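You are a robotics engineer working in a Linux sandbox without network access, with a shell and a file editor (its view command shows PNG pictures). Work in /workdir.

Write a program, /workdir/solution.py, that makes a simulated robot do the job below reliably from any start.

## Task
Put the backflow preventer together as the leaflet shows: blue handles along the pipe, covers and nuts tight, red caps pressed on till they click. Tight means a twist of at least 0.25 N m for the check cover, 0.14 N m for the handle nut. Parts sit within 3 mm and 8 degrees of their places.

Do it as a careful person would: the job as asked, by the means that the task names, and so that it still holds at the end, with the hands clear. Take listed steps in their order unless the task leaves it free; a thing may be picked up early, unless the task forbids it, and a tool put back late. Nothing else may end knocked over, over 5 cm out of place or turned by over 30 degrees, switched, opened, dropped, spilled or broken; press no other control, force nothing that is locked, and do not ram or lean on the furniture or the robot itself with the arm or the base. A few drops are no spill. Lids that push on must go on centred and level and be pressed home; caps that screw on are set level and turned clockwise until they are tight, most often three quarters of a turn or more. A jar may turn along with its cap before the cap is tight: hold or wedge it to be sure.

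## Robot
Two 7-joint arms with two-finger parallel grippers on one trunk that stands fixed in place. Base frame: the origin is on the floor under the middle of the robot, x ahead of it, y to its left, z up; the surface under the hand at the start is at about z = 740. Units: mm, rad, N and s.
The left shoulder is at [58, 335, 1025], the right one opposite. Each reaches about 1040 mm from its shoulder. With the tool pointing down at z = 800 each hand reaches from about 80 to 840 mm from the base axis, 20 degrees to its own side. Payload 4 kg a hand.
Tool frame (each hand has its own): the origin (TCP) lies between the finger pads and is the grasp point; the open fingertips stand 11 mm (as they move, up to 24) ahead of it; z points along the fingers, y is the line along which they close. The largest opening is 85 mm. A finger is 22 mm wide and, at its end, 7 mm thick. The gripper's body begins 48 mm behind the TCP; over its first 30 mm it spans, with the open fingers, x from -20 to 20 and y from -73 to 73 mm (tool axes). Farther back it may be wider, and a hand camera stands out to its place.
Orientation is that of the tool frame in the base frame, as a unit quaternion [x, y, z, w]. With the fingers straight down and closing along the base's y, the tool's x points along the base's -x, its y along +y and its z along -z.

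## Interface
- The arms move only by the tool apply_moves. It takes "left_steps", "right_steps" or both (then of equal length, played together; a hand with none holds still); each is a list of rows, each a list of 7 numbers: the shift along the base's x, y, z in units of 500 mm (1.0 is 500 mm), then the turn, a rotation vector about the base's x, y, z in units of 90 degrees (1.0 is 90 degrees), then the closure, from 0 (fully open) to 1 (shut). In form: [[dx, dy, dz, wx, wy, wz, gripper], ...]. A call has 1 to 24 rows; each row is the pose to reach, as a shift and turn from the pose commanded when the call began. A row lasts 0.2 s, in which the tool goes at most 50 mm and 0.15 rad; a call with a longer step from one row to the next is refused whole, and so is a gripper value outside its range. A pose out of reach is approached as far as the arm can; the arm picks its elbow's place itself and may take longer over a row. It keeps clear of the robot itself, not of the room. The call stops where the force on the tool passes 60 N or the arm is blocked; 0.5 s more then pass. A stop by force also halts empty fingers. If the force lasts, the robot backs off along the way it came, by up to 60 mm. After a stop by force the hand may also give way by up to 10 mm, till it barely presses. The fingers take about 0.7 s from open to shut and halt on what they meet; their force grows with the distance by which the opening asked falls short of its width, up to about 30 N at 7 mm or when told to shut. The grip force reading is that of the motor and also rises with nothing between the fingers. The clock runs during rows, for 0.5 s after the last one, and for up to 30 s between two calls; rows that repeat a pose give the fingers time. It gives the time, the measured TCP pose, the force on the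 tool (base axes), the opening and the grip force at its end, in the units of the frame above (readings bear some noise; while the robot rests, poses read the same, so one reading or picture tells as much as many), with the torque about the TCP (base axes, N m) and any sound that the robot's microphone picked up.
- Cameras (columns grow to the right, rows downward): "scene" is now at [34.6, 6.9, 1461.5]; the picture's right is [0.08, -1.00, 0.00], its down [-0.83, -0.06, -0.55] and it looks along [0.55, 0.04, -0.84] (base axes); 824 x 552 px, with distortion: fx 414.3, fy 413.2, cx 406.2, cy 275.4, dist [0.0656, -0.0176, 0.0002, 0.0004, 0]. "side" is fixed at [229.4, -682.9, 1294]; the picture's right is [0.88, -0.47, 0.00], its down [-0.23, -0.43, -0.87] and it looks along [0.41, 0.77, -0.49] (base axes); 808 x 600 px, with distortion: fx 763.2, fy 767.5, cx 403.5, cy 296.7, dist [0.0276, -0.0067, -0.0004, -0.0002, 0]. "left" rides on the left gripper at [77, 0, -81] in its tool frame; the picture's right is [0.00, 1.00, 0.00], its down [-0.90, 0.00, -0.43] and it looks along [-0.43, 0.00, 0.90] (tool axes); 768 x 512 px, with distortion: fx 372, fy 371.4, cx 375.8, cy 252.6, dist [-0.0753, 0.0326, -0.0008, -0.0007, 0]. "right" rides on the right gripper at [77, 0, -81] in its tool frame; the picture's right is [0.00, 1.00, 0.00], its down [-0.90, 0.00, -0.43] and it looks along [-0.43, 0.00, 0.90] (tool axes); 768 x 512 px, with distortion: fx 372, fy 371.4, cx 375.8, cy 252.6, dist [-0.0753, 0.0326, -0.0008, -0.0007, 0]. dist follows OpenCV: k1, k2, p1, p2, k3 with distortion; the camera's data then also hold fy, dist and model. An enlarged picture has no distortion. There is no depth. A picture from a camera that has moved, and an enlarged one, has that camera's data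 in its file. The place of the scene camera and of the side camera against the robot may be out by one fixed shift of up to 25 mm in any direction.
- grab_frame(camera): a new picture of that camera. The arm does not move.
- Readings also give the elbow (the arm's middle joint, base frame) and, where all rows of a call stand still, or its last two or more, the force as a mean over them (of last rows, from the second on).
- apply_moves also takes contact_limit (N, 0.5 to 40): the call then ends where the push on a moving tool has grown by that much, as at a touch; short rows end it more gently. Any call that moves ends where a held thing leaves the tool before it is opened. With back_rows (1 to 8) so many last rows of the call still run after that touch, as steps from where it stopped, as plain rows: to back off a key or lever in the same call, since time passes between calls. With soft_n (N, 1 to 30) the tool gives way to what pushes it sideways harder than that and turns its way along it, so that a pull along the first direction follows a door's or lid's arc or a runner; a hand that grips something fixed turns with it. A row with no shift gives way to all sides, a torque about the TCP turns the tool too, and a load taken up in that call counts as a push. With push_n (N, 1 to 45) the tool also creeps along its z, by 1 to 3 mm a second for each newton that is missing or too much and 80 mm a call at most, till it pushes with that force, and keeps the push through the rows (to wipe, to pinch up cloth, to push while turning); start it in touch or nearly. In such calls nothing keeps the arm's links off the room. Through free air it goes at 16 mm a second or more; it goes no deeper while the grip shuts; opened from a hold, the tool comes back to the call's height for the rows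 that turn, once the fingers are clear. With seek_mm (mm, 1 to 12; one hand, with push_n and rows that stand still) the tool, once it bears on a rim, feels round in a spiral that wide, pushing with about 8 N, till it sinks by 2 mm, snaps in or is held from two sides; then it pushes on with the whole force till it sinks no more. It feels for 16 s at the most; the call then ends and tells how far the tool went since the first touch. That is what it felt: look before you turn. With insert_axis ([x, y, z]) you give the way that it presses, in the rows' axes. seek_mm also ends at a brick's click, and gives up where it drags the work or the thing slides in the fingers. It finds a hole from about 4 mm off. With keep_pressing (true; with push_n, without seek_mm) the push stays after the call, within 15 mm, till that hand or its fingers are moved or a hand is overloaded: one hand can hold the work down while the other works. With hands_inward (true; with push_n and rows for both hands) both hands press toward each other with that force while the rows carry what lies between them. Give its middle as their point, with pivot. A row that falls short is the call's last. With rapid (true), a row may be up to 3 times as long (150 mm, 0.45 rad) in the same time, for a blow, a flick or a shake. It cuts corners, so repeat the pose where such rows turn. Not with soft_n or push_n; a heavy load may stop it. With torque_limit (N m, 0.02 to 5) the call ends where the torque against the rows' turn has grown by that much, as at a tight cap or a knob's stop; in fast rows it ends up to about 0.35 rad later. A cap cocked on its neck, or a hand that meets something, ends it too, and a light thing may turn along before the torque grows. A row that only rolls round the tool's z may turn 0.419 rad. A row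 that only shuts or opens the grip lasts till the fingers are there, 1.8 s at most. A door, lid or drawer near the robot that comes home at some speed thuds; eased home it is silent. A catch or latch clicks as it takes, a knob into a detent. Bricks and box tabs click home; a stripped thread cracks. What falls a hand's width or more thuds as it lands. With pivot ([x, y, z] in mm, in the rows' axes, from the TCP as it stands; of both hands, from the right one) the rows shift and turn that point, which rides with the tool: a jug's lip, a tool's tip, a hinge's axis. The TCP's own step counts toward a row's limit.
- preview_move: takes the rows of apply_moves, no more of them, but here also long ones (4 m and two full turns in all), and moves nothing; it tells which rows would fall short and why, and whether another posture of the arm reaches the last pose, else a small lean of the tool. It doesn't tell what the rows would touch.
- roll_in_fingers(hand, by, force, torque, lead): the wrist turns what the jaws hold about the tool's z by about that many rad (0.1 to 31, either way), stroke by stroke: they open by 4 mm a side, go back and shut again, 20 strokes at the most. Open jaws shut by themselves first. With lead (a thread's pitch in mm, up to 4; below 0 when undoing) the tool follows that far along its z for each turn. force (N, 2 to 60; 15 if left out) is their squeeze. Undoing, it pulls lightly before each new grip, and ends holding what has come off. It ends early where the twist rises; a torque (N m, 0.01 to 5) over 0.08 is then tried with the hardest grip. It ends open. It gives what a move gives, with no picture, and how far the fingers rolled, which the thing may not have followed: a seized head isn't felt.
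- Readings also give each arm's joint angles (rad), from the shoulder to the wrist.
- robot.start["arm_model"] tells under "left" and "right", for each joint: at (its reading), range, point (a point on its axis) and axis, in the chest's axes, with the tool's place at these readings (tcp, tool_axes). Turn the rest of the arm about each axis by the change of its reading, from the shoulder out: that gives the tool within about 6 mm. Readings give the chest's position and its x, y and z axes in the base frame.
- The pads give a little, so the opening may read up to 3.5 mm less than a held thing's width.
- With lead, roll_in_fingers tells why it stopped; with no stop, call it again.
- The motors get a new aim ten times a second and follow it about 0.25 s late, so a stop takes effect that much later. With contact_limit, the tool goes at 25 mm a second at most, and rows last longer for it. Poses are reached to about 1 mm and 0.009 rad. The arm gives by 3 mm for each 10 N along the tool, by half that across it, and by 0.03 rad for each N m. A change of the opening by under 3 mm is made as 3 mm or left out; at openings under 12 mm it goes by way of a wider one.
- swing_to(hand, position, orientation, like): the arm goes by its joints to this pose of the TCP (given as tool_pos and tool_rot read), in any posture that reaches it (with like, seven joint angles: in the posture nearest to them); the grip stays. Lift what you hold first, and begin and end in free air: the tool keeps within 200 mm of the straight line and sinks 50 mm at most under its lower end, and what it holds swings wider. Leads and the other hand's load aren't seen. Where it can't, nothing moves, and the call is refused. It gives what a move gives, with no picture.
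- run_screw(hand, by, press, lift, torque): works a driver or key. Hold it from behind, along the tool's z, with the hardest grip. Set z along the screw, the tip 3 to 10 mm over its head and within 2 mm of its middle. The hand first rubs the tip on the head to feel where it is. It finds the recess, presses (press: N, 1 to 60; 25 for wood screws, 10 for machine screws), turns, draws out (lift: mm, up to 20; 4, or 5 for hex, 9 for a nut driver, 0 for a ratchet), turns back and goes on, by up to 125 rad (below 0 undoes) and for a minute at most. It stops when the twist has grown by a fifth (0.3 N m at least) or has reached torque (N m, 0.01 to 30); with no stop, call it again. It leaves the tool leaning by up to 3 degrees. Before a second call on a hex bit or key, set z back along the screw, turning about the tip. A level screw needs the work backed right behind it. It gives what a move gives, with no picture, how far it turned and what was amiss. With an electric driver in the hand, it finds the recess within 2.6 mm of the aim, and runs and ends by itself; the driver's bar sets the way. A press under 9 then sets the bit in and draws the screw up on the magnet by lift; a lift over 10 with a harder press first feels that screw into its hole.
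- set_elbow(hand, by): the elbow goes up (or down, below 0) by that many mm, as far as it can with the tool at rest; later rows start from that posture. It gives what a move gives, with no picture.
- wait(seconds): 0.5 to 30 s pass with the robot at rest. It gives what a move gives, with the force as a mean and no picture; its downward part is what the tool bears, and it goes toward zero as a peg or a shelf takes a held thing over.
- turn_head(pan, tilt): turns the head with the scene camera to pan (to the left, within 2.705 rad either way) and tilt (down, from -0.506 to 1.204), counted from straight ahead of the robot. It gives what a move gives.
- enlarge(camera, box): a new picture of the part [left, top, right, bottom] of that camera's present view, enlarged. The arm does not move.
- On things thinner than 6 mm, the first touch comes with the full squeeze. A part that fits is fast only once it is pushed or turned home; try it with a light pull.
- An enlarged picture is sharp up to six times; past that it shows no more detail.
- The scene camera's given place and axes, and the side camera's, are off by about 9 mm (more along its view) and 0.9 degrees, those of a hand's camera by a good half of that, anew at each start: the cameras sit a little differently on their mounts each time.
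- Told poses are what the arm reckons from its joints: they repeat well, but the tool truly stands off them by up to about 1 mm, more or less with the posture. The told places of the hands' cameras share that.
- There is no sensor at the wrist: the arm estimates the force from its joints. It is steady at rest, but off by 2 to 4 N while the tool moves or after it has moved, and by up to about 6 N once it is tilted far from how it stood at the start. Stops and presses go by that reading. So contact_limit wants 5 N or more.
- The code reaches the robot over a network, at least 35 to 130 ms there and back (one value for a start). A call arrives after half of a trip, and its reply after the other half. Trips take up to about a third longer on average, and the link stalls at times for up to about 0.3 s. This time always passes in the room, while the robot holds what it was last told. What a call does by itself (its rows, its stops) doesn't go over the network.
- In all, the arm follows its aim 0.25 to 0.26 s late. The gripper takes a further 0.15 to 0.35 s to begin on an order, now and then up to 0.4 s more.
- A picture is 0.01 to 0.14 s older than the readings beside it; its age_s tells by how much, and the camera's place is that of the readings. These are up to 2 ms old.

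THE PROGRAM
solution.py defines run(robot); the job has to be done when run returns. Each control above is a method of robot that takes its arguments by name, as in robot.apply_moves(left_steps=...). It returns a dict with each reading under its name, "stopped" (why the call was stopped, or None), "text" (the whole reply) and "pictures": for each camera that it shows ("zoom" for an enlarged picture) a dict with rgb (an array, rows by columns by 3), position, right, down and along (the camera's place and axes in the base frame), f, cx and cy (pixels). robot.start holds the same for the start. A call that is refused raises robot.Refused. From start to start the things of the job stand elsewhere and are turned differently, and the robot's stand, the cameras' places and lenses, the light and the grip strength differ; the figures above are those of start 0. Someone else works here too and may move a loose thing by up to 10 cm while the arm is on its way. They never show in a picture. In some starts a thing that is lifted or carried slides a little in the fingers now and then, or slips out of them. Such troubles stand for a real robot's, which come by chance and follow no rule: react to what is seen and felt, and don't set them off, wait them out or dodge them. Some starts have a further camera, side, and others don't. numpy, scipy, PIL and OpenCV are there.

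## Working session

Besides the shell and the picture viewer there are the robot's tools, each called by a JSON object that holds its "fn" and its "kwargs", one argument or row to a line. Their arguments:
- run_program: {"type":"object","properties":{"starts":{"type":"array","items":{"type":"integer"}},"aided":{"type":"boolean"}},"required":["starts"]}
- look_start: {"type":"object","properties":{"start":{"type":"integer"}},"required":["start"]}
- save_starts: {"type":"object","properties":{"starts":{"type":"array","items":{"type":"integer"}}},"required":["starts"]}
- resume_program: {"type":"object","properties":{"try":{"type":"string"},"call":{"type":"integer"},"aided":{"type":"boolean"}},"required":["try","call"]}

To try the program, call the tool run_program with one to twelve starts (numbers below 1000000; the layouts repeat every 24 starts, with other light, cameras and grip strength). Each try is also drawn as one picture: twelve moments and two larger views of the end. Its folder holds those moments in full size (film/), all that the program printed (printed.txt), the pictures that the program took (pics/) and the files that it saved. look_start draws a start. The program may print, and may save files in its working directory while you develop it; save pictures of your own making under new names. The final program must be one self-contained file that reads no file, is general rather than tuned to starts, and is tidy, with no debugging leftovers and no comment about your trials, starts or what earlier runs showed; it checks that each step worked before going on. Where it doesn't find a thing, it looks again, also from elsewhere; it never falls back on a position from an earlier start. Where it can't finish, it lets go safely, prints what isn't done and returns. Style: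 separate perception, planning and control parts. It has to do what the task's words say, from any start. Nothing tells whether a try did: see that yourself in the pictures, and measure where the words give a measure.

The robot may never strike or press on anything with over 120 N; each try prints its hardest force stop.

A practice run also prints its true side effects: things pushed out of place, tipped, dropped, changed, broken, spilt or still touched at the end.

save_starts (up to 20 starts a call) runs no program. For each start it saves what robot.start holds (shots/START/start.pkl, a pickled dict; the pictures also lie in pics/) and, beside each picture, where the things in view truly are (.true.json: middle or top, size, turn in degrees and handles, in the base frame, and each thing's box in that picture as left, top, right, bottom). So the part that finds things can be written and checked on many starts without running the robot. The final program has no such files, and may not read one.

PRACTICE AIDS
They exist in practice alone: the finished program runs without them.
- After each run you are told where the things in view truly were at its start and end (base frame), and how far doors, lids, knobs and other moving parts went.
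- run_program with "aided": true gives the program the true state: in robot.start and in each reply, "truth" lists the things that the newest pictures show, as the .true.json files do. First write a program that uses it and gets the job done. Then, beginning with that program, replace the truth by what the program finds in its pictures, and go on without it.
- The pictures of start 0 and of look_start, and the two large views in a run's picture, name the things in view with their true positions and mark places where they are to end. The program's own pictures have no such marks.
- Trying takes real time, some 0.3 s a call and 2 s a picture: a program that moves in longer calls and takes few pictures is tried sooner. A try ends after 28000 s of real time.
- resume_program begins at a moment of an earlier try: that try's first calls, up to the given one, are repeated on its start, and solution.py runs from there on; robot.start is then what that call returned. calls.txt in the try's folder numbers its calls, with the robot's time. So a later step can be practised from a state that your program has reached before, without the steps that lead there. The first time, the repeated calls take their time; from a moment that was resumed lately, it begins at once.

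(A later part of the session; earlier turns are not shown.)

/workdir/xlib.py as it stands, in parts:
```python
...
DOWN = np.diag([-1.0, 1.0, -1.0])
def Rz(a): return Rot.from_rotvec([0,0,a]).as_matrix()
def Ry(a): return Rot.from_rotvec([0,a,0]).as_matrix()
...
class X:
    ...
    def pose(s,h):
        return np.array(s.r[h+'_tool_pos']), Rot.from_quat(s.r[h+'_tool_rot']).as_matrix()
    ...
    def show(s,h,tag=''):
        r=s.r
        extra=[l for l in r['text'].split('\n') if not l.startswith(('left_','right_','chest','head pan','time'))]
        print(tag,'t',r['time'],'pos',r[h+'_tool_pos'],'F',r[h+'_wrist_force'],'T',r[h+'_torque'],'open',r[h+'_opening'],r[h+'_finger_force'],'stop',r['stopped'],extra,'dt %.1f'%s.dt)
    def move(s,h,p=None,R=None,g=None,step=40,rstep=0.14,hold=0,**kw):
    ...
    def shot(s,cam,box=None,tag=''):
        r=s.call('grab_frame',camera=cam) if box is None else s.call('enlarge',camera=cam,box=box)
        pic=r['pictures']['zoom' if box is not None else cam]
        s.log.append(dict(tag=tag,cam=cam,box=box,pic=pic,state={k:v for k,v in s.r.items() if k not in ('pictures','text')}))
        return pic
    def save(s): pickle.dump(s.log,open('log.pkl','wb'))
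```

```bash
cd /workdir; ls runs; ls runs/*/pics | tail -30
```

```text
003_start0
004_start0
003_zoom.json
003_zoom.png
004_zoom.json
004_zoom.png
005_zoom.json
005_zoom.png
006_zoom.json
006_zoom.png
007_zoom.json
007_zoom.png
008_zoom.json
008_zoom.png
009_zoom.json
009_zoom.png
010_zoom.json
010_zoom.png

runs/004_start0/pics:
000_left.json
000_left.png
000_right.json
000_right.png
000_scene.json
000_scene.png
000_side.json
000_side.png
026_right.json
026_right.png
027_zoom.json
027_zoom.png
```

```bash
cd /workdir; cut -c1-260 runs/004_start0/printed.txt | head -50
```

```text
 t 1.2 pos [559.4, -59.4, 949.7] F [1.0, -0.6, 0.8] T [0.05, 0.19, -0.05] open 85.2 0.0 stop None ["right joints allow a turn about the tool's z of: [6.109, -0.873]"] dt 0.6
time: 1.2
left_tool_pos: [485.1, 244.1, 1076.6]
left_tool_rot: [0.0, 1.0, -0.001, 0.0]
left_wrist_force: [-0.1, -0.2, -0.3]
left_torque: [0.04, -0.01, -0.08]
left_opening: 85.2
left_finger_force: 0.1
left_joint angles: [-0.344, 0.403, -0.826, 1.388, 0.293, 1.477, 2.674]
left_elbow: [209.1, 390.8, 1413.9]
right_tool_pos: [559.4, -59.4, 949.7]
right_tool_rot: [-0.001, 1.0, 0.0, -0.001]
right_wrist_force: [1.0, -0.6, 0.8]
right_torque: [0.05, 0.19, -0.05]
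right_opening: 85.2
right_finger_force: 0.0
right_joint angles: [0.194, 0.773, -0.632, 1.157, 0.438, 1.34, 2.36]
right_elbow: [347.0, -280.0, 1328.0]
right joints allow a turn about the tool's z of: [6.109, -0.873]
chest position: [0.1, -0.0, 1024.7]
chest axes: [[1.0, 0.0, 0.0], [0.0, 1.0, 0.0], [0.0, 0.0, 1.0]]
head pan, tilt: [0.077, 0.993]
dict_keys(['stopped', 'text', 'time', 'left_tool_pos', 'left_tool_rot', 'left_wrist_force', 'left_torque', 'left_opening', 'left_finger_force', 'left_joint angles', 'left_elbow', 'right_tool_pos', 'right_tool_rot', 'right_wrist_force', 'right_torque', 'right_o
 t 2.0 pos [560.6, -61.3, 950.1] F [1.5, 0.0, 0.8] T [-0.03, 0.32, -0.06] open 85.2 0.0 stop None ["right joints allow a turn about the tool's z of: [6.109, -0.873]"] dt 0.4
[-0.001, 1.0, 0.002, 0.0]
 t 2.7 pos [559.5, -59.8, 950.1] F [2.5, -0.9, 1.2] T [-0.07, 0.24, -0.05] open 85.2 0.1 stop None ["right joints allow a turn about the tool's z of: [6.109, -0.873]"] dt 0.4
[0.004, 1.0, -0.003, 0.001]
 t 3.5 pos [560.4, -59.5, 949.9] F [2.6, -0.9, 0.4] T [0.03, 0.48, -0.07] open 85.2 0.1 stop None ["right joints allow a turn about the tool's z of: [6.109, -0.873]"] dt 0.4
[-0.001, 1.0, 0.002, 0.0]
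 t 4.3 pos [560.5, -59.5, 949.9] F [2.6, -1.0, 0.5] T [0.04, 0.48, -0.07] open 85.2 0.2 stop None ["right joints allow a turn about the tool's z of: [6.109, -0.873]"] dt 0.4
 t 5.1 pos [560.5, -59.5, 950.0] F [2.6, -0.9, 0.5] T [0.02, 0.49, -0.06] open 85.2 0.1 stop None ["right joints allow a turn about the tool's z of: [6.109, -0.873]"] dt 0.4
 t 5.8 pos [561.6, -59.6, 950.0] F [3.1, -0.4, 0.1] T [-0.14, 0.57, -0.07] open 85.2 0.0 stop None ["right joints allow a turn about the tool's z of: [6.109, -0.873]"] dt 0.7
 t 6.7 pos [560.5, -59.4, 949.8] F [3.4, -0.5, 0.0] T [-0.05, 0.63, -0.1] open 85.2 0.1 stop None ["right joints allow a turn about the tool's z of: [6.109, -0.873]"] dt 0.6
 t 7.5 pos [560.5, -59.4, 949.8] F [3.2, -0.6, -0.1] T [-0.06, 0.6, -0.13] open 85.2 0.0 stop None ["right joints allow a turn about the tool's z of: [6.109, -0.873]"] dt 0.4
 t 8.2 pos [560.5, -59.4, 949.7] F [3.2, -0.6, -0.1] T [-0.04, 0.61, -0.11] open 85.2 0.1 stop None ["right joints allow a turn about the tool's z of: [6.109, -0.873]"] dt 0.4
0.1 t 9.8 pos [560.5, -59.4, 949.7] F [3.2, -0.6, -0.1] T [-0.04, 0.6, -0.11] open 76.4 0.0 stop None ["right joints allow a turn about the tool's z of: [6.109, -0.873]"] dt 0.7
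0.2 t 11.4 pos [560.5, -59.4, 949.7] F [3.2, -0.6, -0.1] T [-0.06, 0.6, -0.12] open 68.4 0.1 stop None ["right joints allow a turn about the tool's z of: [6.109, -0.873]"] dt 0.7
0.3 t 13.0 pos [560.5, -59.4, 949.7] F [3.2, -0.5, -0.1] T [-0.05, 0.61, -0.11] open 59.1 0.0 stop None ["right joints allow a turn about the tool's z of: [6.109, -0.873]"] dt 1.1
0.4 t 14.6 pos [560.5, -59.4, 949.7] F [3.1, -0.5, -0.1] T [-0.05, 0.59, -0.11] open 51.2 0.1 stop None ["right joints allow a turn about the tool's z of: [6.109, -0.873]"] dt 0.7
0.5 t 16.2 pos [560.5, -59.4, 949.7] F [3.2, -0.5, 0.0] T [-0.06, 0.61, -0.12] open 42.4 0.1 stop None ["right joints allow a turn about the tool's z of: [6.109, -0.873]"] dt 0.7
0.6 t 17.7 pos [560.5, -59.4, 949.7] F [3.2, -0.5, 0.0] T [-0.06, 0.62, -0.11] open 34.5 0.1 stop None ["right joints allow a turn about the tool's z of: [6.109, -0.873]"] dt 0.7
0.7 t 19.1 pos [560.5, -59.4, 949.7] F [3.2, -0.5, 0.0] T [-0.04, 0.62, -0.12] open 25.2 0.1 stop None ["right joints allow a turn about the tool's z of: [6.109, -0.873]"] dt 0.9
0.8 t 20.7 pos [560.5, -59.4, 949.7] F [3.2, -0.5, -0.1] T [-0.05, 0.61, -0.1] open 17.2 0.1 stop None ["right joints allow a turn about the tool's z of: [6.109, -0.873]"] dt 0.7
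0.9 t 22.3 pos [560.5, -59.4, 949.7] F [3.3, -0.5, 0.0] T [-0.07, 0.62, -0.12] open 8.8 0.0 stop None ["right joints allow a turn about the tool's z of: [6.109, -0.873]"] dt 0.7
1.0 t 23.8 pos [560.5, -59.4, 949.7] F [3.2, -0.4, -0.1] T [-0.08, 0.6, -0.12] open 0.0 24.3 stop None ["right joints allow a turn about the tool's z of: [6.109, -0.873]"] dt 0.9
0 t 25.8 pos [560.5, -59.4, 949.7] F [3.2, -0.4, 0.0] T [-0.06, 0.61, -0.12] open 85.2 0.0 stop None ["right joints allow a turn about the tool's z of: [6.109, -0.873]"] dt 1.4
taken 0.6287994384765625 dict_keys(['stopped', 'text', 'taken', 'pictures'])
2.50 times; it has an f, cx and cy of its own 0.5283162593841553
{'stopped': None, 'text': 'right hand would fall short: row 1, 2, 3, 4 (row 1: joint 6, 7 at its end (1 is at the shoulder); short by 0.0 mm and 0.401 rad; no clear posture reaches the last pose from here)', 'right hand would fall short': 'row 1, 2, 3, 4 (row 
time: 27.7
```

View /workdir/runs/004_start0/pics/026_right.png

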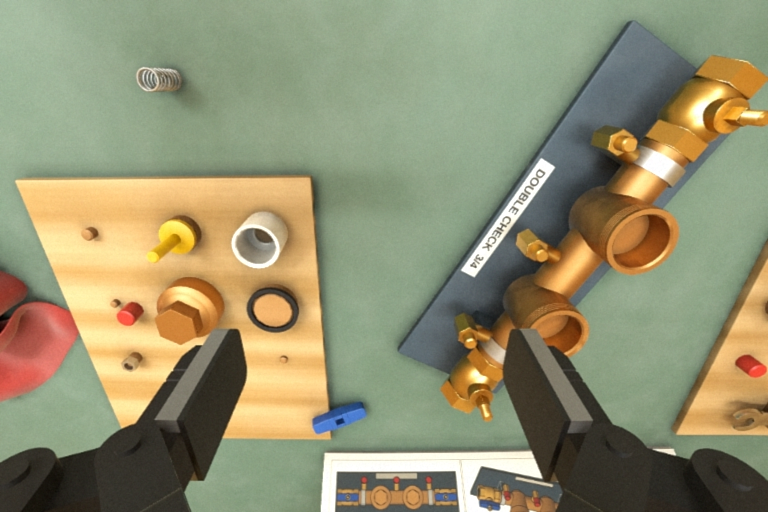

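```bash
cd /workdir; cat >> xlib.py <<'EOF'
CAMP=np.array([77.,0,-81])
def look(target,yaw,elev,dist):
    """TCP pose so that the camera axis hits target, elev = angle of the camera axis from vertical"""
    R=Rz(yaw)@Ry(-(elev-np.radians(25.5)))@DOWN
    ax=R@np.array([-np.sin(np.radians(25.5)),0,np.cos(np.radians(25.5))])
    return np.array(target,float)-ax*dist-R@CAMP,R
def roll_to(x,h,p,R,yaw0,yaw1,**kw):
    n=int(np.ceil(abs(yaw1-yaw0)/2.0))
    p0,R0=x.pose(h)
    for k in range(1,n):
        x.move(h,p0+(np.array(p)-p0)*k/n,Rz((yaw1-yaw0)*k/n)@R0)
    return x.move(h,p,R,**kw)
def cbox(z,c=(376,253)):
    w,h=384/z,256/z
    return [int(c[0]-w),int(c[1]-h),int(c[0]+w),int(c[1]+h)]
EOF
cat > e2.py <<'EOF'
def run(robot):
    x=X(robot); h='right'
    x.move('left',[400,500,1100],DOWN)
    T=[610,60,780]; y0=0
    for yaw,el,d in [(0,25,330),(0,0,330),(0.5,40,330),(-0.8,25,330),(-1.6,25,330),(-1.6,0,300),(-2.4,25,330),(-3.1,10,330),(-3.9,10,330),(-4.6,25,330)]:
        p,R=look(T,yaw,np.radians(el),d)
        roll_to(x,h,p,R,y0,yaw); y0=yaw; x.show(h,str(p)); x.shot(h,tag='cal')
    c,s=np.cos(np.radians(-29)),np.sin(np.radians(-29))
    def B(u,v,z): return np.array([610+c*u-s*v,91+s*u+c*v,z])
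    for tag,t,views in [('stem',B(-125,0,815),[(-2.08,0,170),(-2.08,35,190),(-0.5,35,190),(-0.5,60,200)]),('bore',B(-35,0,815),[(-0.5,0,170),(-0.5,35,190),(0.6,55,200)]),('cock',B(0,-40,800),[(0.6,0,190),(0.6,55,200)]),('stem2',B(125,0,815),[(0.6,0,170),(0.6,55,200)])]:
        for yaw,el,d in views:
            p,R=look(t,yaw,np.radians(el),d)
            roll_to(x,h,p,R,y0,yaw); y0=yaw; x.show(h,str(p)); x.shot(h,tag=tag); x.shot(h,cbox(3),tag=tag)
    for tag,t in [('seat',[595,-150,765]),('poppet',[595,-220,776]),('spring',[478,-208,756]),('gasket',[665,-150,761]),('cover',[665,-225,769]),('nut',[730,-300,761])]:
        for yaw,el,d in [(0.3,0,190),(0.3,55,200),(-1.2,35,190)]:
            p,R=look(t,yaw,np.radians(el),d)
            roll_to(x,h,p,R,y0,yaw); y0=yaw; x.show(h,str(p)); x.shot(h,cbox(3.5),tag=tag)
    x.save()
EOF
cat xlib.py e2.py > solution.py
```

```text
(no output)
```

{"fn": "run_program", "kwargs": {
  "starts": [0]
}}

```text
start 0: the program ran to its end; ended at 109 s after 91 calls; force stops 0; side effects: none; picture: runs/005_start0/film.png
truly, at the start (base frame, mm): backflow preventer middle [610.0, 91.0, 785.0], turned -29.0 degrees; check seat middle [568.0, 498.0, 764.0], turned 109.0 degrees; check poppet middle [516.0, 315.0, 763.0], turned 71.0 degrees; check spring middle [434.0, 358.0, 756.0], turned 89.0 degrees; cover gasket middle [665.0, 330.0, 761.0], turned -90.0 degrees; tee handle middle [669.0, 538.0, 752.0], turned -149.0 degrees; check seat middle [595.0, -150.0, 765.0], turned -90.0 degrees; check poppet middle [595.0, -220.0, 776.0], turned -90.0 degrees; check spring middle [478.0, -208.0, 756.0], turned -13.0 degrees; cover gasket middle [665.0, -150.0, 761.0], turned -90.0 degrees; tee handle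 middle [810.0, -99.0, 752.0], turned 104.0 degrees; check cover middle [665.0, 405.0, 768.0], turned -90.0 degrees; handle nut middle [730.0, 480.0, 760.0], turned -90.0 degrees; test cock cap middle [738.0, 320.0, 757.0], turned -106.0 degrees; check cover middle [665.0, -225.0, 769.0], turned -90.0 degrees; handle nut middle [730.0, -300.0, 761.0], turned -90.0 degrees
truly, at the end (base frame, mm): backflow preventer middle [610.0, 91.0, 785.0], turned -29.0 degrees; check seat middle [568.0, 498.0, 764.0], turned 109.0 degrees; check poppet middle [516.0, 315.0, 763.0], turned 71.0 degrees; check spring middle [434.0, 358.0, 756.0], turned 89.0 degrees; cover gasket middle [665.0, 330.0, 761.0], turned -90.0 degrees; tee handle middle [669.0, 538.0, 752.0], turned -149.0 degrees; check seat middle [595.0, -150.0, 765.0], turned -90.0 degrees; check poppet middle [595.0, -220.0, 776.0], turned -90.0 degrees; check spring middle [478.0, -208.0, 756.0], turned -13.0 degrees; cover gasket middle [665.0, -150.0, 761.0], turned -90.0 degrees; tee handle middle [810.0, -99.0, 752.0], turned 104.0 degrees; check cover middle [665.0, 405.0, 768.0], turned -90.0 degrees; handle nut middle [730.0, 480.0, 760.0], turned -90.0 degrees; test cock cap middle [738.0, 320.0, 757.0], turned -106.0 degrees; check cover middle [665.0, -225.0, 769.0], turned -90.0 degrees; handle nut middle [730.0, -300.0, 761.0], turned -90.0 degrees
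's z of: [4.538, -2.793]"] dt 1.4
[ 470.87 -189.67  844.46] t 81.4 pos [471.3, -191.0, 844.3] F [0.3, 0.5, 0.5] T [-0.23, 0.08, -0.06] open 85.2 0.1 stop None ["right joints allow a turn about the tool's z of: [5.585, -2.618]"] dt 1.9
[ 698.08 -139.77  844.74] t 84.8 pos [653.9, -148.7, 844.7] F [1.4, 0.5, 1.3] T [-0.19, 0.2, 0.02] open 85.2 0.0 stop None ['right hand out of reach, approached as far as the arm can: row 10 (row 10: joint 4, 6 at its end (1 is at the shoulder); short by 6.0 mm and 0.035 rad)', "right joints allow a turn about the tool's z of: [5.76, -0.175]"] dt 2.1
[ 610.62 -166.82  843.13] t 87.5 pos [610.4, -167.1, 844.2] F [1.4, 0.5, 0.8] T [-0.06, 0.31, -0.04] open 85.2 0.0 stop None ["right joints allow a turn about the tool's z of: [5.236, -1.222]"] dt 1.7
[ 657.87 -131.67  849.46] t 90.4 pos [657.9, -131.2, 849.0] F [1.4, 1.6, -0.7] T [-0.47, 0.26, -0.02] open 85.2 0.1 stop None ["right joints allow a turn about the tool's z of: [4.189, -2.094]"] dt 1.6
[ 698.08 -214.77  852.74] t 94.0 pos [683.7, -187.8, 851.2] F [-1.0, 1.0, -1.5] T [-0.25, 0.04, 0.04] open 85.2 0.1 stop None ['right hand out of reach, approached as far as the arm can: row 9 (row 9: joint 4 at its end (1 is at the shoulder); short by 7.0 mm and 0.122 rad)', "right joints allow a turn about the tool's z of: [5.585, -0.349]"] dt 2.0
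[ 610.62 -241.82  851.13] t 96.8 pos [610.9, -241.9, 851.3] F [1.6, 1.2, -0.1] T [-0.19, 0.29, -0.12] open 85.2 0.0 stop None ["right joints allow a turn about the tool's z of: [5.236, -0.873]"] dt 1.5
[ 657.87 -206.67  857.46] t 99.9 pos [657.2, -206.5, 856.0] F [-0.7, 1.1, 1.1] T [-0.3, -0.02, 0.0] open 85.2 0.0 stop None ["right joints allow a turn about the tool's z of: [5.236, -1.92]"] dt 1.8
[ 763.08 -289.77  844.74] t 102.6 pos [714.8, -252.8, 850.0] F [-0.9, 2.3, 1.8] T [-0.37, -0.09, 0.07] open 85.2 0.1 stop None ['right hand out of reach, approached as far as the arm can: row 7 (row 7: joint 4 at its end (1 is at the shoulder); short by 5.0 mm and 0.052 rad)', "right joints allow a turn about the tool's z of: [5.585, -0.524]"] dt 1.6
[ 675.62 -316.82  843.13] t 105.3 pos [675.9, -315.8, 844.3] F [0.5, -1.0, 1.2] T [0.14, 0.23, 0.01] open 85.2 0.1 stop None ["right joints allow a turn about the tool's z of: [5.585, -0.524]"] dt 1.7
[ 722.87 -281.67  849.46] t 109.0 pos [723.2, -283.2, 849.7] F [0.1, 0.7, 0.7] T [-0.32, 0.21, -0.13] open 85.2 0.0 stop None ["right joints allow a turn about the tool's z of: [4.363, -1.745]"] dt 2.0
```

```bash
cd /workdir; ls runs/005_start0; cut -c1-100 runs/005_start0/printed.txt | head -24; cat > mont.py <<'EOF'
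import sys, cv2, numpy as np, glob
def mont(ims,out,cols=3,w=600):
    t=[]
    for i,im in enumerate(ims):
        lab=str(i)
        if isinstance(im,tuple): lab,im=im
        im=cv2.resize(im,(w,int(w*2/3)),interpolation=cv2.INTER_AREA).copy(); cv2.putText(im,lab,(4,18),0,0.6,(0,255,255),2); t.append(im)
    while len(t)%cols: t.append(np.zeros_like(t[0]))
    cv2.imwrite(out,np.vstack([np.hstack(t[i:i+cols]) for i in range(0,len(t),cols)]))
if __name__=='__main__':
    fs=sys.argv[4:]
    mont([(f.split('/')[-1][:-4],cv2.imread(f)) for f in fs],sys.argv[1],int(sys.argv[2]),int(sys.argv[3]))
EOF
python3 - <<'EOF'
import pickle
from mont import mont
L=pickle.load(open('runs/005_start0/log.pkl','rb'))
print([(i,l['tag'],l['box'] is not None) for i,l in enumerate(L)])
mont([(str(i),l['pic']['rgb'][...,::-1]) for i,l in enumerate(L) if l['tag']=='cal'][:9],'tmp/a.png',3,500)
mont([(str(i),l['pic']['rgb'][...,::-1]) for i,l in enumerate(L) if l['box'] and i<32],'tmp/b.png',3,600)
mont([(str(i),l['pic']['rgb'][...,::-1]) for i,l in enumerate(L) if i>=32],'tmp/c.png',3,500)
EOF
```

```text
calls.txt
film
film.png
log.pkl
pics
printed.txt
solution.py
[546.83  60.   997.41] t 4.7 pos [546.9, 59.7, 997.4] F [-0.4, -0.6, 1.4] T [-0.02, 0.06, -0.11] ope
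[ 644.63   60.   1003.74] t 6.1 pos [574.2, 60.2, 999.2] F [1.7, 1.3, 0.2] T [-0.32, 0.32, -0.09] op
[507.07   3.77 973.65] t 8.4 pos [507.2, 3.3, 974.0] F [1.6, -0.8, 0.7] T [-0.07, 0.34, -0.06] open 
[565.99 105.32 997.41] t 11.4 pos [566.0, 106.3, 996.9] F [0.8, 1.6, 0.1] T [-0.44, 0.23, 0.02] open
[611.84 123.15 997.41] t 12.9 pos [580.1, 110.5, 995.8] F [0.5, 1.0, 0.4] T [-0.19, 0.13, -0.05] ope
[608.99  25.39 973.74] t 15.7 pos [608.7, 25.1, 974.4] F [-0.2, 0.5, -0.5] T [-0.05, 0.1, -0.07] ope
[656.58 102.67 997.41] t 18.6 pos [643.2, 82.4, 990.7] F [0.4, 0.2, 2.0] T [-0.09, 0.14, 0.0] open 8
[ 614.75   60.2  1006.36] t 20.9 pos [615.1, 60.0, 1006.7] F [1.2, 0.1, 1.0] T [-0.11, 0.23, -0.09] 
[ 613.45   56.73 1006.36] t 22.8 pos [613.2, 56.4, 1006.0] F [0.5, 0.5, 0.7] T [-0.14, 0.13, -0.21] 
[617.09  -2.78 997.41] t 24.6 pos [616.9, -2.6, 997.9] F [1.2, -0.1, 0.9] T [-0.05, 0.36, -0.09] ope
[483.79 121.37 878.74] t 29.7 pos [484.2, 120.9, 879.7] F [2.0, 0.0, 2.2] T [-0.13, 0.32, 0.13] open
[510.26 168.77 903.46] t 32.0 pos [508.6, 166.4, 902.5] F [0.6, 0.5, 1.4] T [-0.08, 0.14, -0.09] ope
[483.41 161.03 903.46] t 35.2 pos [483.2, 160.8, 902.4] F [0.2, 0.3, -0.1] T [-0.11, -0.02, -0.05] o
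[444.62 182.22 891.86] t 36.9 pos [444.4, 182.5, 891.5] F [0.9, 0.4, 2.4] T [0.02, 0.26, -0.17] open
[609.78  91.37 878.74] t 40.2 pos [585.7, 103.7, 880.5] F [-0.1, 0.8, 2.0] T [-0.14, 0.01, 0.01] ope
[562.13 117.4  903.46] t 42.0 pos [561.8, 117.0, 904.4] F [0.9, 0.6, 0.3] T [-0.11, 0.21, -0.12] ope
[532.4   75.83 897.13] t 45.3 pos [533.2, 76.6, 896.9] F [-2.4, 0.9, 0.2] T [-0.13, -0.24, -0.23] op
[619.19  75.57 883.74] t 47.7 pos [591.2, 75.4, 888.1] F [0.6, 0.1, 0.8] T [-0.02, 0.05, -0.03] open
[543.62  23.87 882.13] t 50.3 pos [543.2, 23.9, 882.2] F [1.3, 0.3, 1.5] T [-0.2, 0.4, -0.07] open 8
[747.91  49.95 878.74] t 52.6 pos [656.2, 38.6, 879.2] F [2.0, 0.6, 0.2] T [-0.2, 0.25, -0.02] open 
[672.34  -1.74 897.13] t 54.7 pos [672.9, -2.4, 897.6] F [0.1, 0.1, -1.3] T [-0.08, 0.03, -0.11] ope
[ 628.08 -139.77  848.74] t 57.3 pos [628.6, -135.2, 851.0] F [1.7, 0.4, 1.2] T [0.07, 0.31, -0.12] 
[ 540.62 -166.82  847.13] t 60.6 pos [540.5, -166.3, 846.1] F [1.0, -0.1, -0.9] T [0.12, 0.17, -0.02
[ 587.87 -131.67  853.46] t 63.7 pos [587.8, -132.5, 853.1] F [-0.4, 0.5, 1.7] T [-0.32, -0.05, -0.0
[(0, 'cal', False), (1, 'cal', False), (2, 'cal', False), (3, 'cal', False), (4, 'cal', False), (5, 'cal', False), (6, 'cal', False), (7, 'cal', False), (8, 'cal', False), (9, 'cal', False), (10, 'stem', False), (11, 'stem', True), (12, 'stem', False), (13, 'stem', True), (14, 'stem', False), (15, 'stem', True), (16, 'stem', False), (17, 'stem', True), (18, 'bore', False), (19, 'bore', True), (20, 'bore', False), (21, 'bore', True), (22, 'bore', False), (23, 'bore', True), (24, 'cock', False), (25, 'cock', True), (26, 'cock', False), (27, 'cock', True), (28, 'stem2', False), (29, 'stem2', True), (30, 'stem2', False), (31, 'stem2', True), (32, 'seat', True), (33, 'seat', True), (34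, 'seat', True), (35, 'poppet', True), (36, 'poppet', True), (37, 'poppet', True), (38, 'spring', True), (39, 'spring', True), (40, 'spring', True), (41, 'gasket', True), (42, 'gasket', True), (43, 'gasket', True), (44, 'cover', True), (45, 'cover', True), (46, 'cover', True), (47, 'nut', True), (48, 'nut', True), (49, 'nut', True)]
```

View /workdir/tmp/b.png

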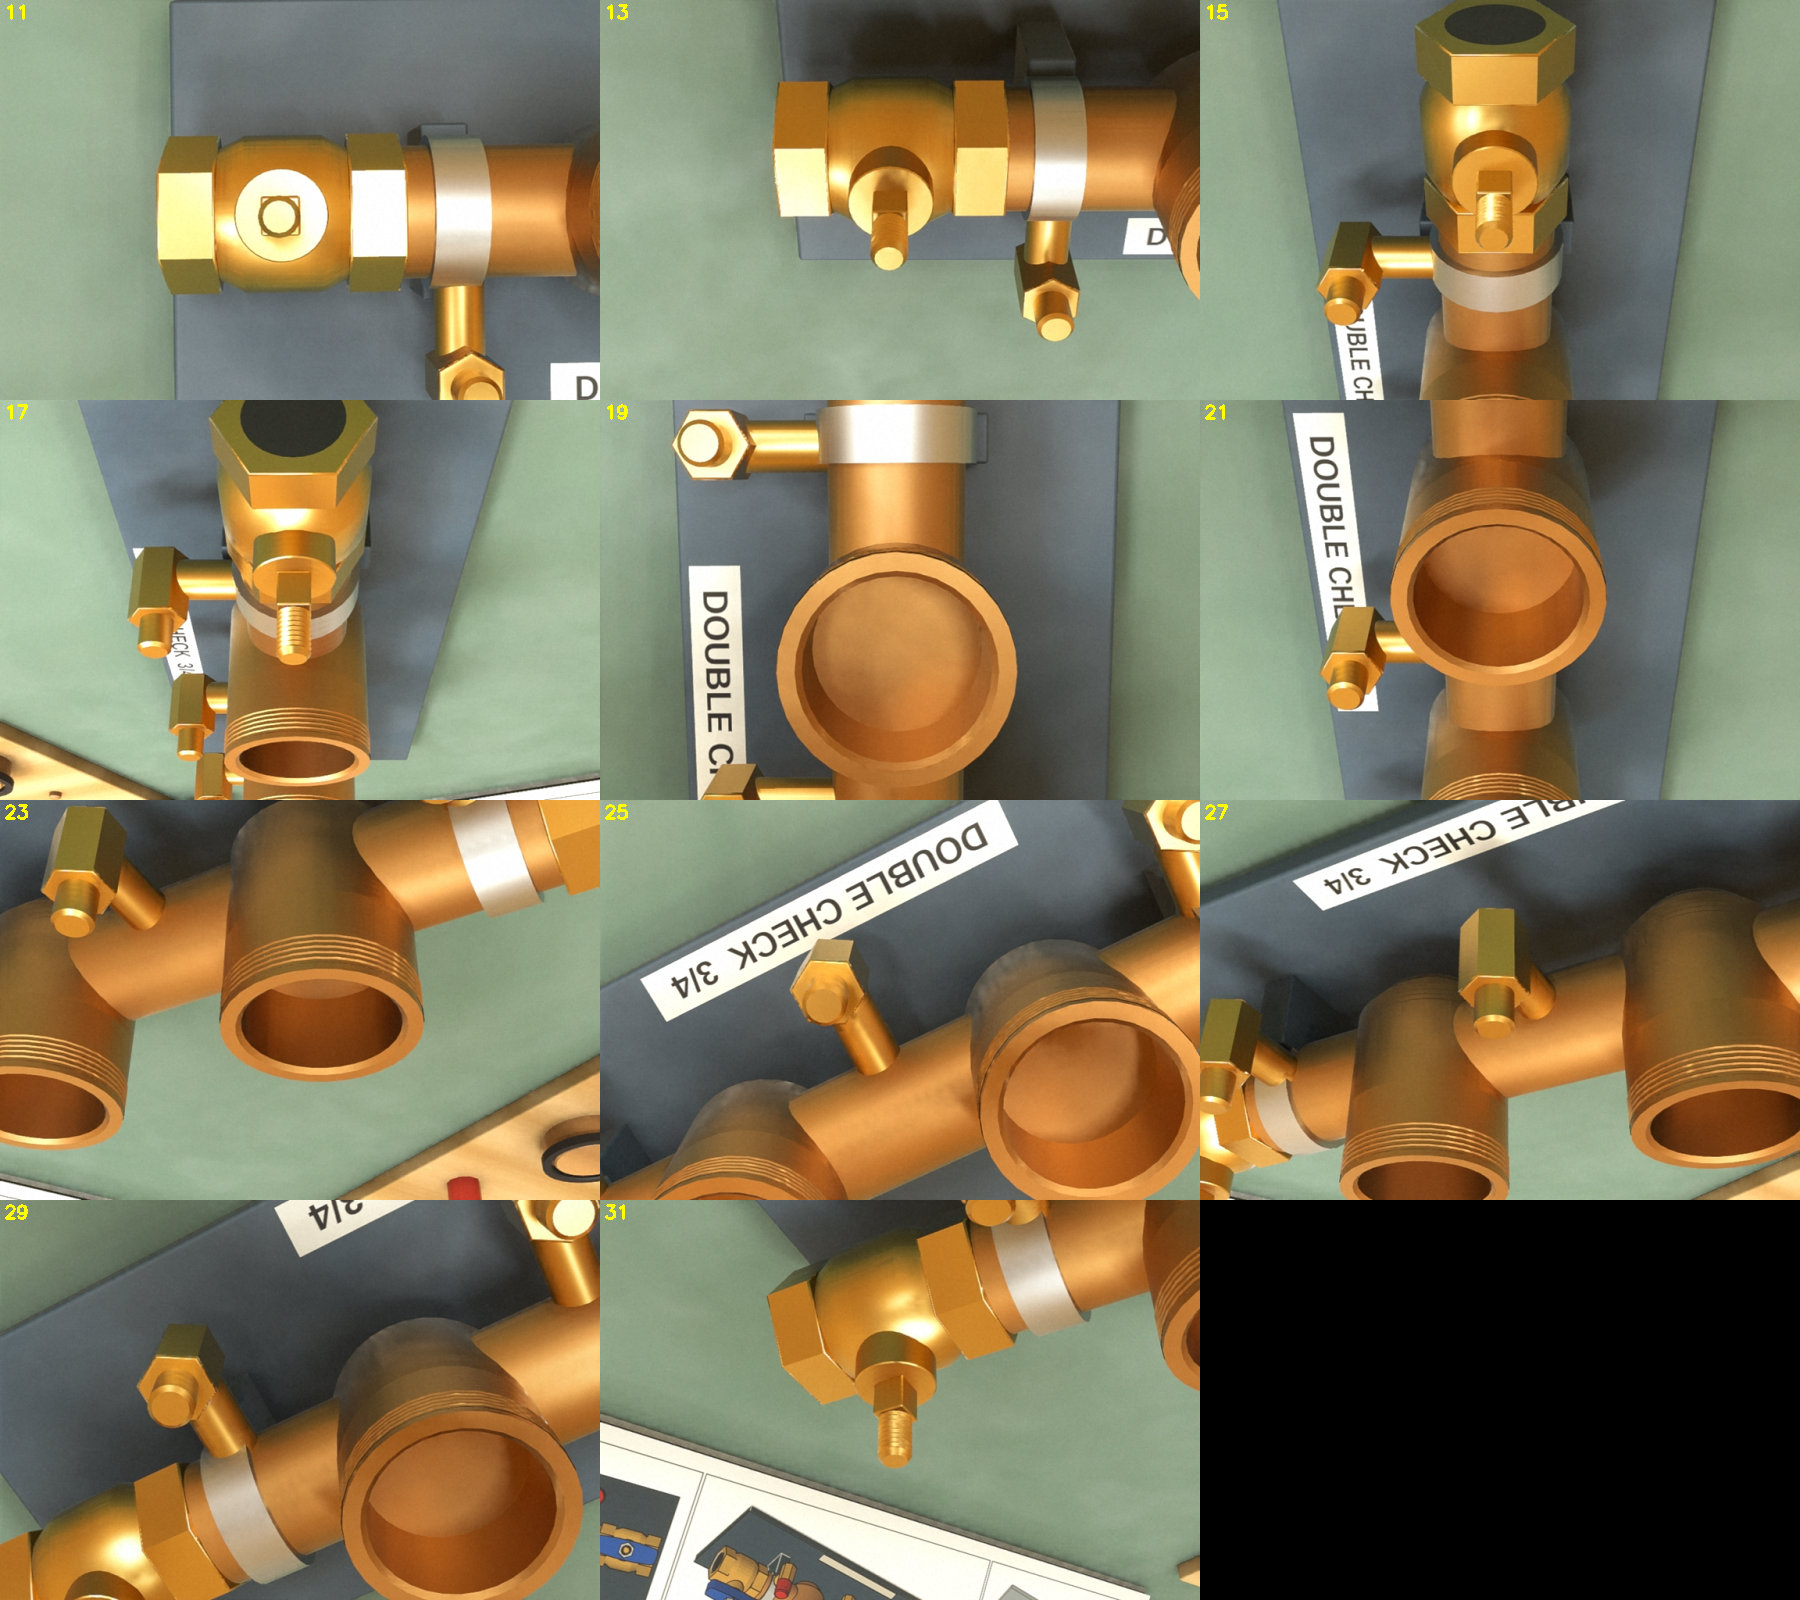

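View /workdir/tmp/c.png

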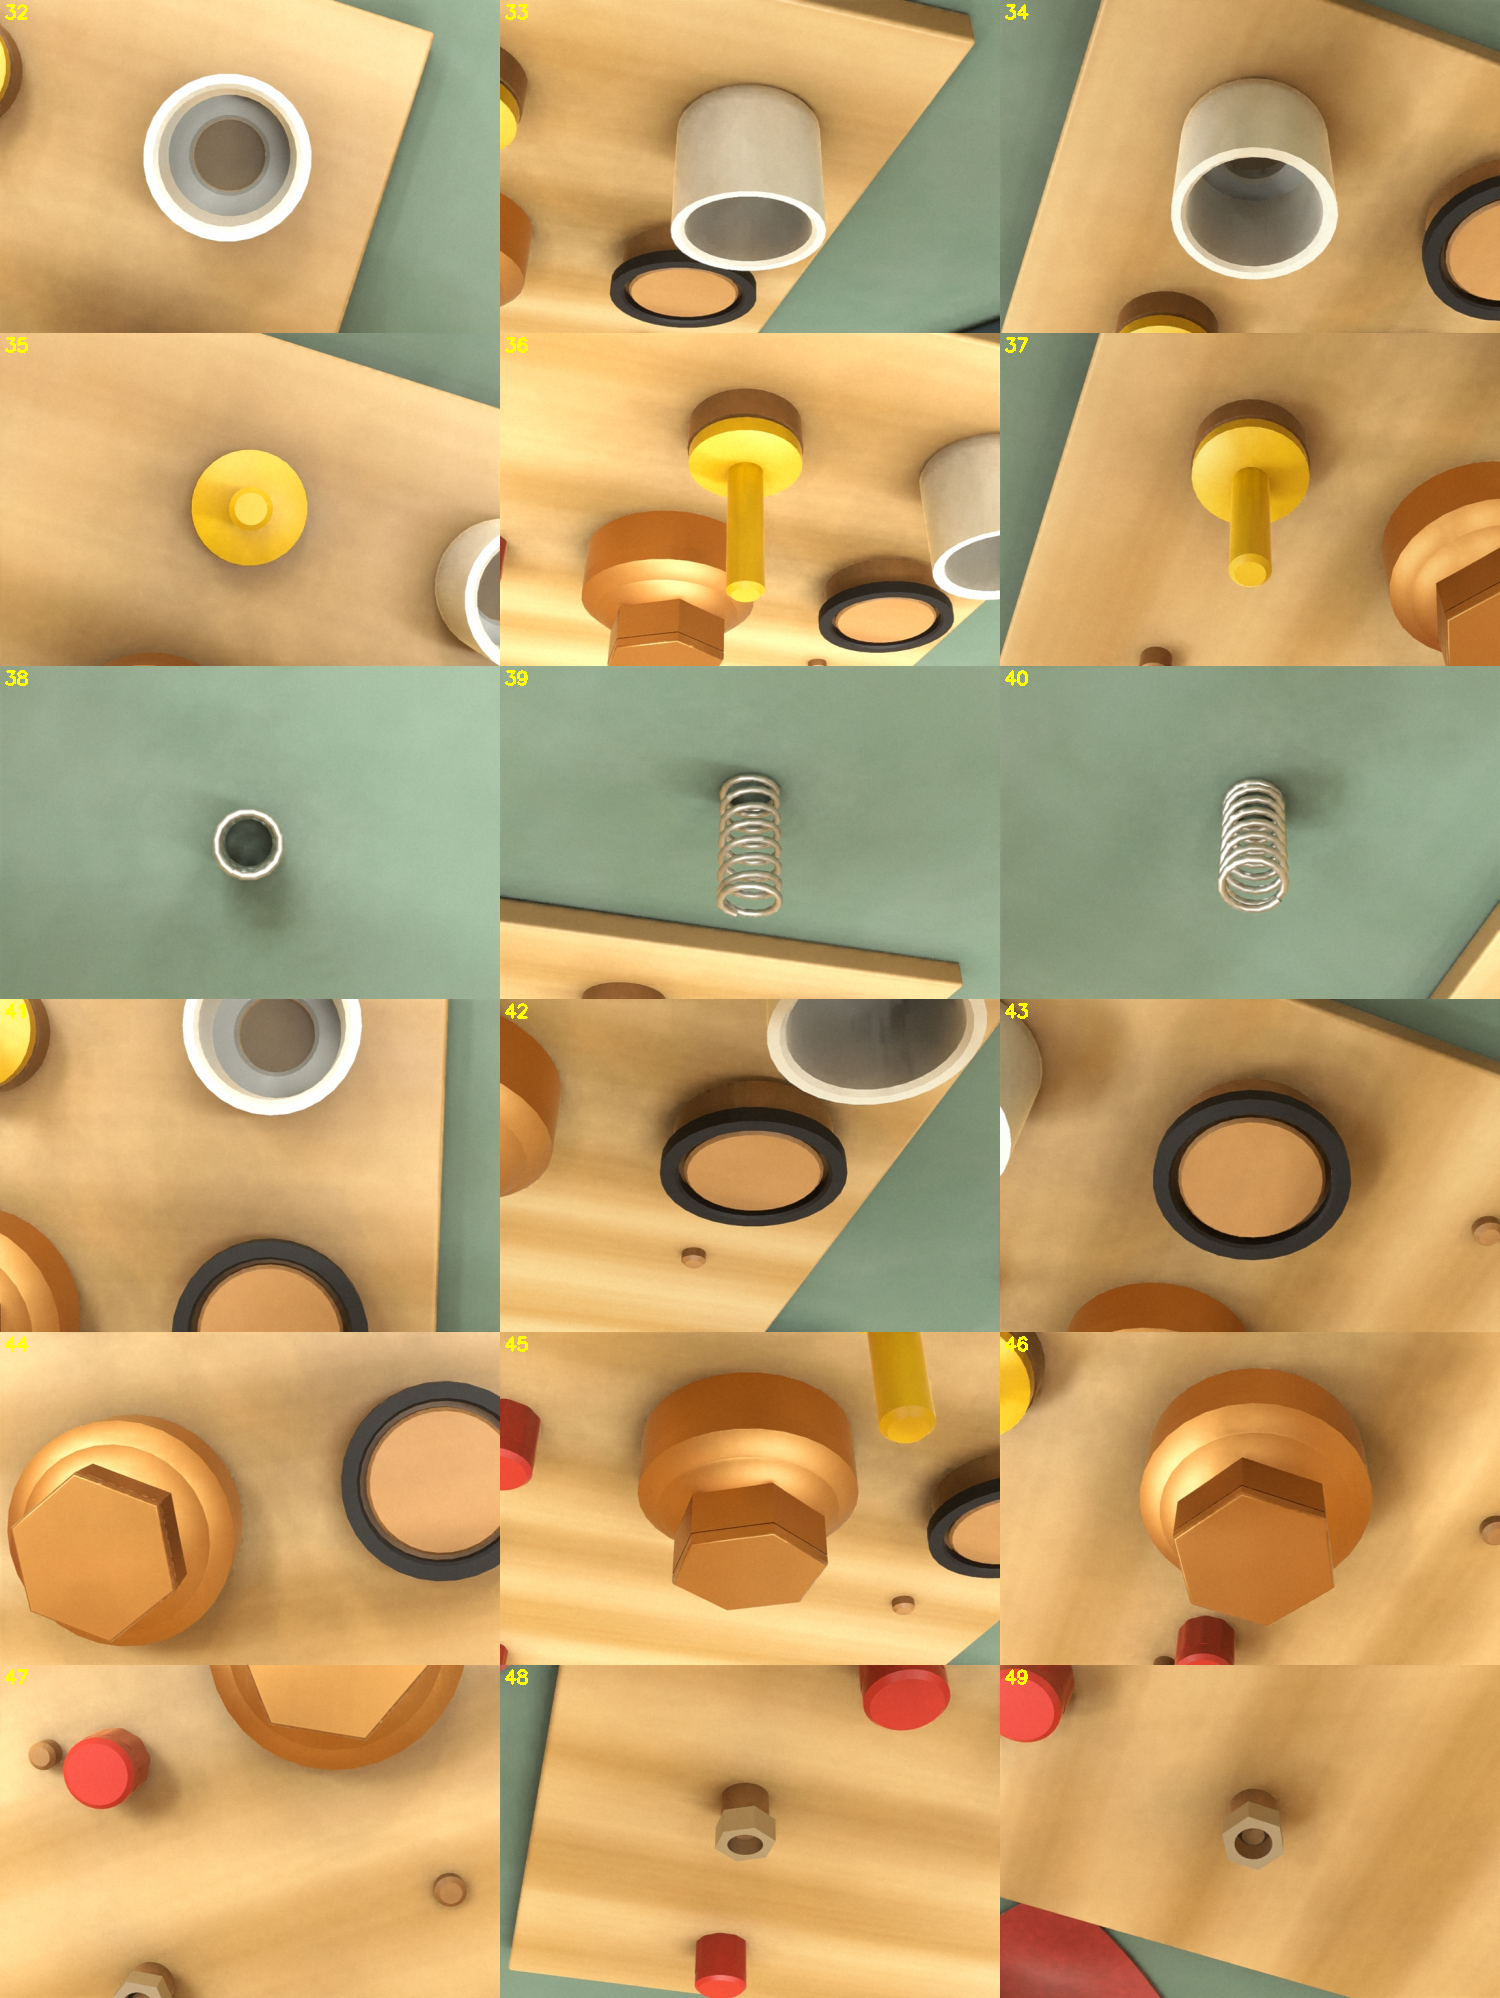

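```bash
cd /workdir; grep -o "^\[[^]]*\]\|out of reach[^)]*)[^)]*)" runs/005_start0/printed.txt | paste -sd' ' | sed 's/ \[/\n[/g' | grep reach | cut -c1-220; python3 - <<'EOF'
import pickle, numpy as np
np.set_printoptions(precision=3, suppress=True, linewidth=160)
L=pickle.load(open('runs/005_start0/log.pkl','rb'))
for l in L[:10]: print(l['state']['right_tool_pos'],l['state']['right_joint angles'],l['state']['right_elbow'])
for s in range(0,24,1):
    d=pickle.load(open(f'shots/{s}/start.pkl','rb'))
    p=d['pictures']
    print(s,d['left_tool_pos'],d['right_tool_pos'],d['chest position'],d['left_joint angles'][6],d['right_joint angles'][6],p['left']['f'],p['right']['f'],p['left']['cx'],p['left']['rgb'].shape,'side' in p)
EOF
```

```text
[611.84 123.15 997.41] out of reach, approached as far as the arm can: row 3 (row 3: joint 4 at its end (1 is at the shoulder); short by 9.0 mm and 0.122 rad)
[656.58 102.67 997.41] out of reach, approached as far as the arm can: row 6 (row 6: joint 4 at its end (1 is at the shoulder); short by 12.0 mm and 0.105 rad)
[609.78  91.37 878.74] out of reach, approached as far as the arm can: row 7 (row 7: joint 4 at its end (1 is at the shoulder); short by 4.0 mm and 0.017 rad)
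[619.19  75.57 883.74] out of reach, approached as far as the arm can: row 5 (row 5: joint 7 at its end (1 is at the shoulder); short by 3.0 mm and 0.035 rad)
[747.91  49.95 878.74] out of reach, approached as far as the arm can: row 4 (row 4: joint 7 at its end (1 is at the shoulder); short by 4.0 mm and 0.017 rad)
[ 628.08 -139.77  848.74] out of reach, approached as far as the arm can: row 8 (row 8: joint 6, 7 at its end (1 is at the shoulder); short by 4.0 mm and 0.035 rad)
[ 698.08 -139.77  844.74] out of reach, approached as far as the arm can: row 10 (row 10: joint 4, 6 at its end (1 is at the shoulder); short by 6.0 mm and 0.035 rad)
[ 698.08 -214.77  852.74] out of reach, approached as far as the arm can: row 9 (row 9: joint 4 at its end (1 is at the shoulder); short by 7.0 mm and 0.122 rad)
[ 763.08 -289.77  844.74] out of reach, approached as far as the arm can: row 7 (row 7: joint 4 at its end (1 is at the shoulder); short by 5.0 mm and 0.052 rad)
[546.9, 59.7, 997.4] [0.485, 0.897, -0.604, 0.723, 0.457, 1.621, 2.269] [352.1, -182.9, 1290.0]
[574.2, 60.2, 999.2] [0.588, 1.15, -0.569, 0.101, 0.459, 2.009, 2.461] [382.0, -122.9, 1200.1]
[507.2, 3.3, 974.0] [0.211, 0.586, -0.742, 1.491, 0.557, 1.004, 2.567] [285.1, -288.9, 1378.0]
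[566.0, 106.3, 996.9] [0.646, 1.052, -0.407, 0.321, 0.347, 1.791, 1.56] [354.1, -115.0, 1235.1]
[580.1, 110.5, 995.8] [0.689, 1.168, -0.323, 0.042, 0.305, 1.927, 1.36] [361.8, -88.9, 1192.1]
[608.7, 25.1, 974.4] [0.159, 0.796, -0.506, 1.079, -0.03, 1.101, 1.066] [356.1, -289.0, 1321.1]
[643.2, 82.4, 990.7] [0.576, 1.166, -0.176, 0.066, 0.096, 1.806, 0.335] [386.9, -124.0, 1191.9]
[615.1, 60.0, 1006.7] [0.7, 0.777, 0.042, 0.857, 0.133, 1.286, -0.654] [289.0, -143.9, 1325.0]
[613.2, 56.4, 1006.0] [0.775, 0.988, 0.232, 0.429, 0.07, 1.689, -1.4] [315.9, -87.9, 1255.1]
[616.9, -2.6, 997.9] [0.585, 0.916, 0.204, 0.572, -0.157, 1.667, -1.934] [342.0, -150.0, 1280.2]
0 [485.2, 244.1, 1076.6] [525.7, -138.7, 1030.5] [0.1, -0.0, 1024.7] 2.674 2.48 372.0 372.0 375.8 (512, 768, 3) True
1 [491.9, 230.8, 1023.8] [525.5, -138.8, 1030.9] [-0.1, -0.1, 1024.8] 2.667 2.482 372.0 372.0 375.8 (512, 768, 3) True
2 [461.2, 502.4, 1047.8] [376.3, -3.1, 1034.8] [0.1, -0.2, 1024.7] -2.491 2.321 372.0 372.0 375.8 (512, 768, 3) True
3 [509.6, 357.2, 1030.0] [375.8, -24.1, 1077.8] [-0.0, -0.1, 1024.9] -2.786 2.377 372.0 372.0 375.8 (512, 768, 3) True
4 [468.2, 417.4, 1026.9] [454.7, -67.6, 1055.4] [-0.0, 0.0, 1024.9] -2.555 2.464 372.0 372.0 375.8 (512, 768, 3) True
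5 [484.8, 246.4, 1054.1] [503.3, -204.7, 1025.3] [0.1, 0.1, 1024.7] 2.833 2.51 372.0 372.0 375.8 (512, 768, 3) True
6 [431.5, 158.3, 1068.2] [522.3, -149.2, 1003.9] [0.1, 0.2, 1025.0] 2.539 2.508 372.0 372.0 375.8 (512, 768, 3) True
7 [438.7, 137.9, 1094.6] [418.7, -188.4, 1078.4] [-0.1, -0.0, 1024.8] 2.555 2.567 372.0 372.0 375.8 (512, 768, 3) True
8 [513.0, 550.4, 1037.5] [376.2, 9.7, 1088.3] [0.1, -0.0, 1024.9] -2.365 2.33 372.0 372.0 375.8 (512, 768, 3) True
9 [467.0, 278.1, 1042.6] [521.7, -151.8, 1020.2] [0.1, 0.2, 1024.8] 2.583 2.491 372.0 372.0 375.8 (512, 768, 3) True
10 [492.0, 359.0, 1015.4] [530.3, -118.9, 1008.5] [-0.1, -0.1, 1024.8] -2.55 2.475 372.0 372.0 375.8 (512, 768, 3) True
11 [506.1, 196.9, 1031.7] [491.1, -232.1, 1070.5] [-0.1, -0.2, 1024.9] 2.597 2.492 372.0 372.0 375.8 (512, 768, 3) True
12 [419.1, 189.2, 1085.9] [501.5, -208.4, 1013.3] [-0.1, 0.1, 1024.8] 2.662 2.475 372.0 372.0 375.8 (512, 768, 3) True
13 [517.9, 166.8, 1018.0] [473.5, -266.7, 1016.3] [0.1, -0.1, 1024.8] 2.519 2.443 372.0 372.0 375.8 (512, 768, 3) True
14 [470.3, 272.3, 1041.5] [432.1, -156.9, 1055.8] [0.1, -0.2, 1024.6] 2.454 2.475 372.0 372.0 375.8 (512, 768, 3) True
15 [494.2, 226.0, 1055.0] [513.3, -177.3, 1036.8] [-0.1, -0.2, 1024.9] 2.737 2.517 372.0 372.0 375.8 (512, 768, 3) True
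16 [439.4, 133.8, 1054.6] [491.5, -232.1, 1060.4] [0.0, -0.0, 1024.8] 2.532 2.452 372.0 372.0 375.8 (512, 768, 3) True
17 [475.3, 263.3, 1033.7] [530.9, -113.4, 1012.8] [-0.1, 0.1, 1024.7] 2.852 2.492 372.0 372.0 375.8 (512, 768, 3) True
18 [412.3, 204.1, 1090.8] [440.5, -132.1, 1075.8] [-0.1, -0.1, 1025.0] 2.735 2.436 372.0 372.0 375.8 (512, 768, 3) True
19 [427.4, 169.6, 1094.7] [498.1, -218.0, 1022.7] [-0.0, 0.1, 1024.9] 2.573 2.44 372.0 372.0 375.8 (512, 768, 3) True
20 [494.0, 382.1, 1050.9] [525.5, -138.1, 1023.3] [-0.0, -0.0, 1024.8] -2.841 2.498 372.0 372.0 375.8 (512, 768, 3) True
21 [426.7, 171.0, 1100.2] [472.7, -268.3, 1065.9] [0.1, -0.0, 1024.8] 2.606 2.433 372.0 372.0 375.8 (512, 768, 3) True
22 [488.7, 238.2, 1073.1] [503.0, -205.0, 1045.9] [-0.1, -0.0, 1024.7] 2.775 2.552 372.0 372.0 375.8 (512, 768, 3) True
23 [470.2, 271.5, 1074.0] [373.9, -39.8, 1109.4] [0.1, -0.0, 1024.8] 2.517 2.403 372.0 372.0 375.8 (512, 768, 3) True
```

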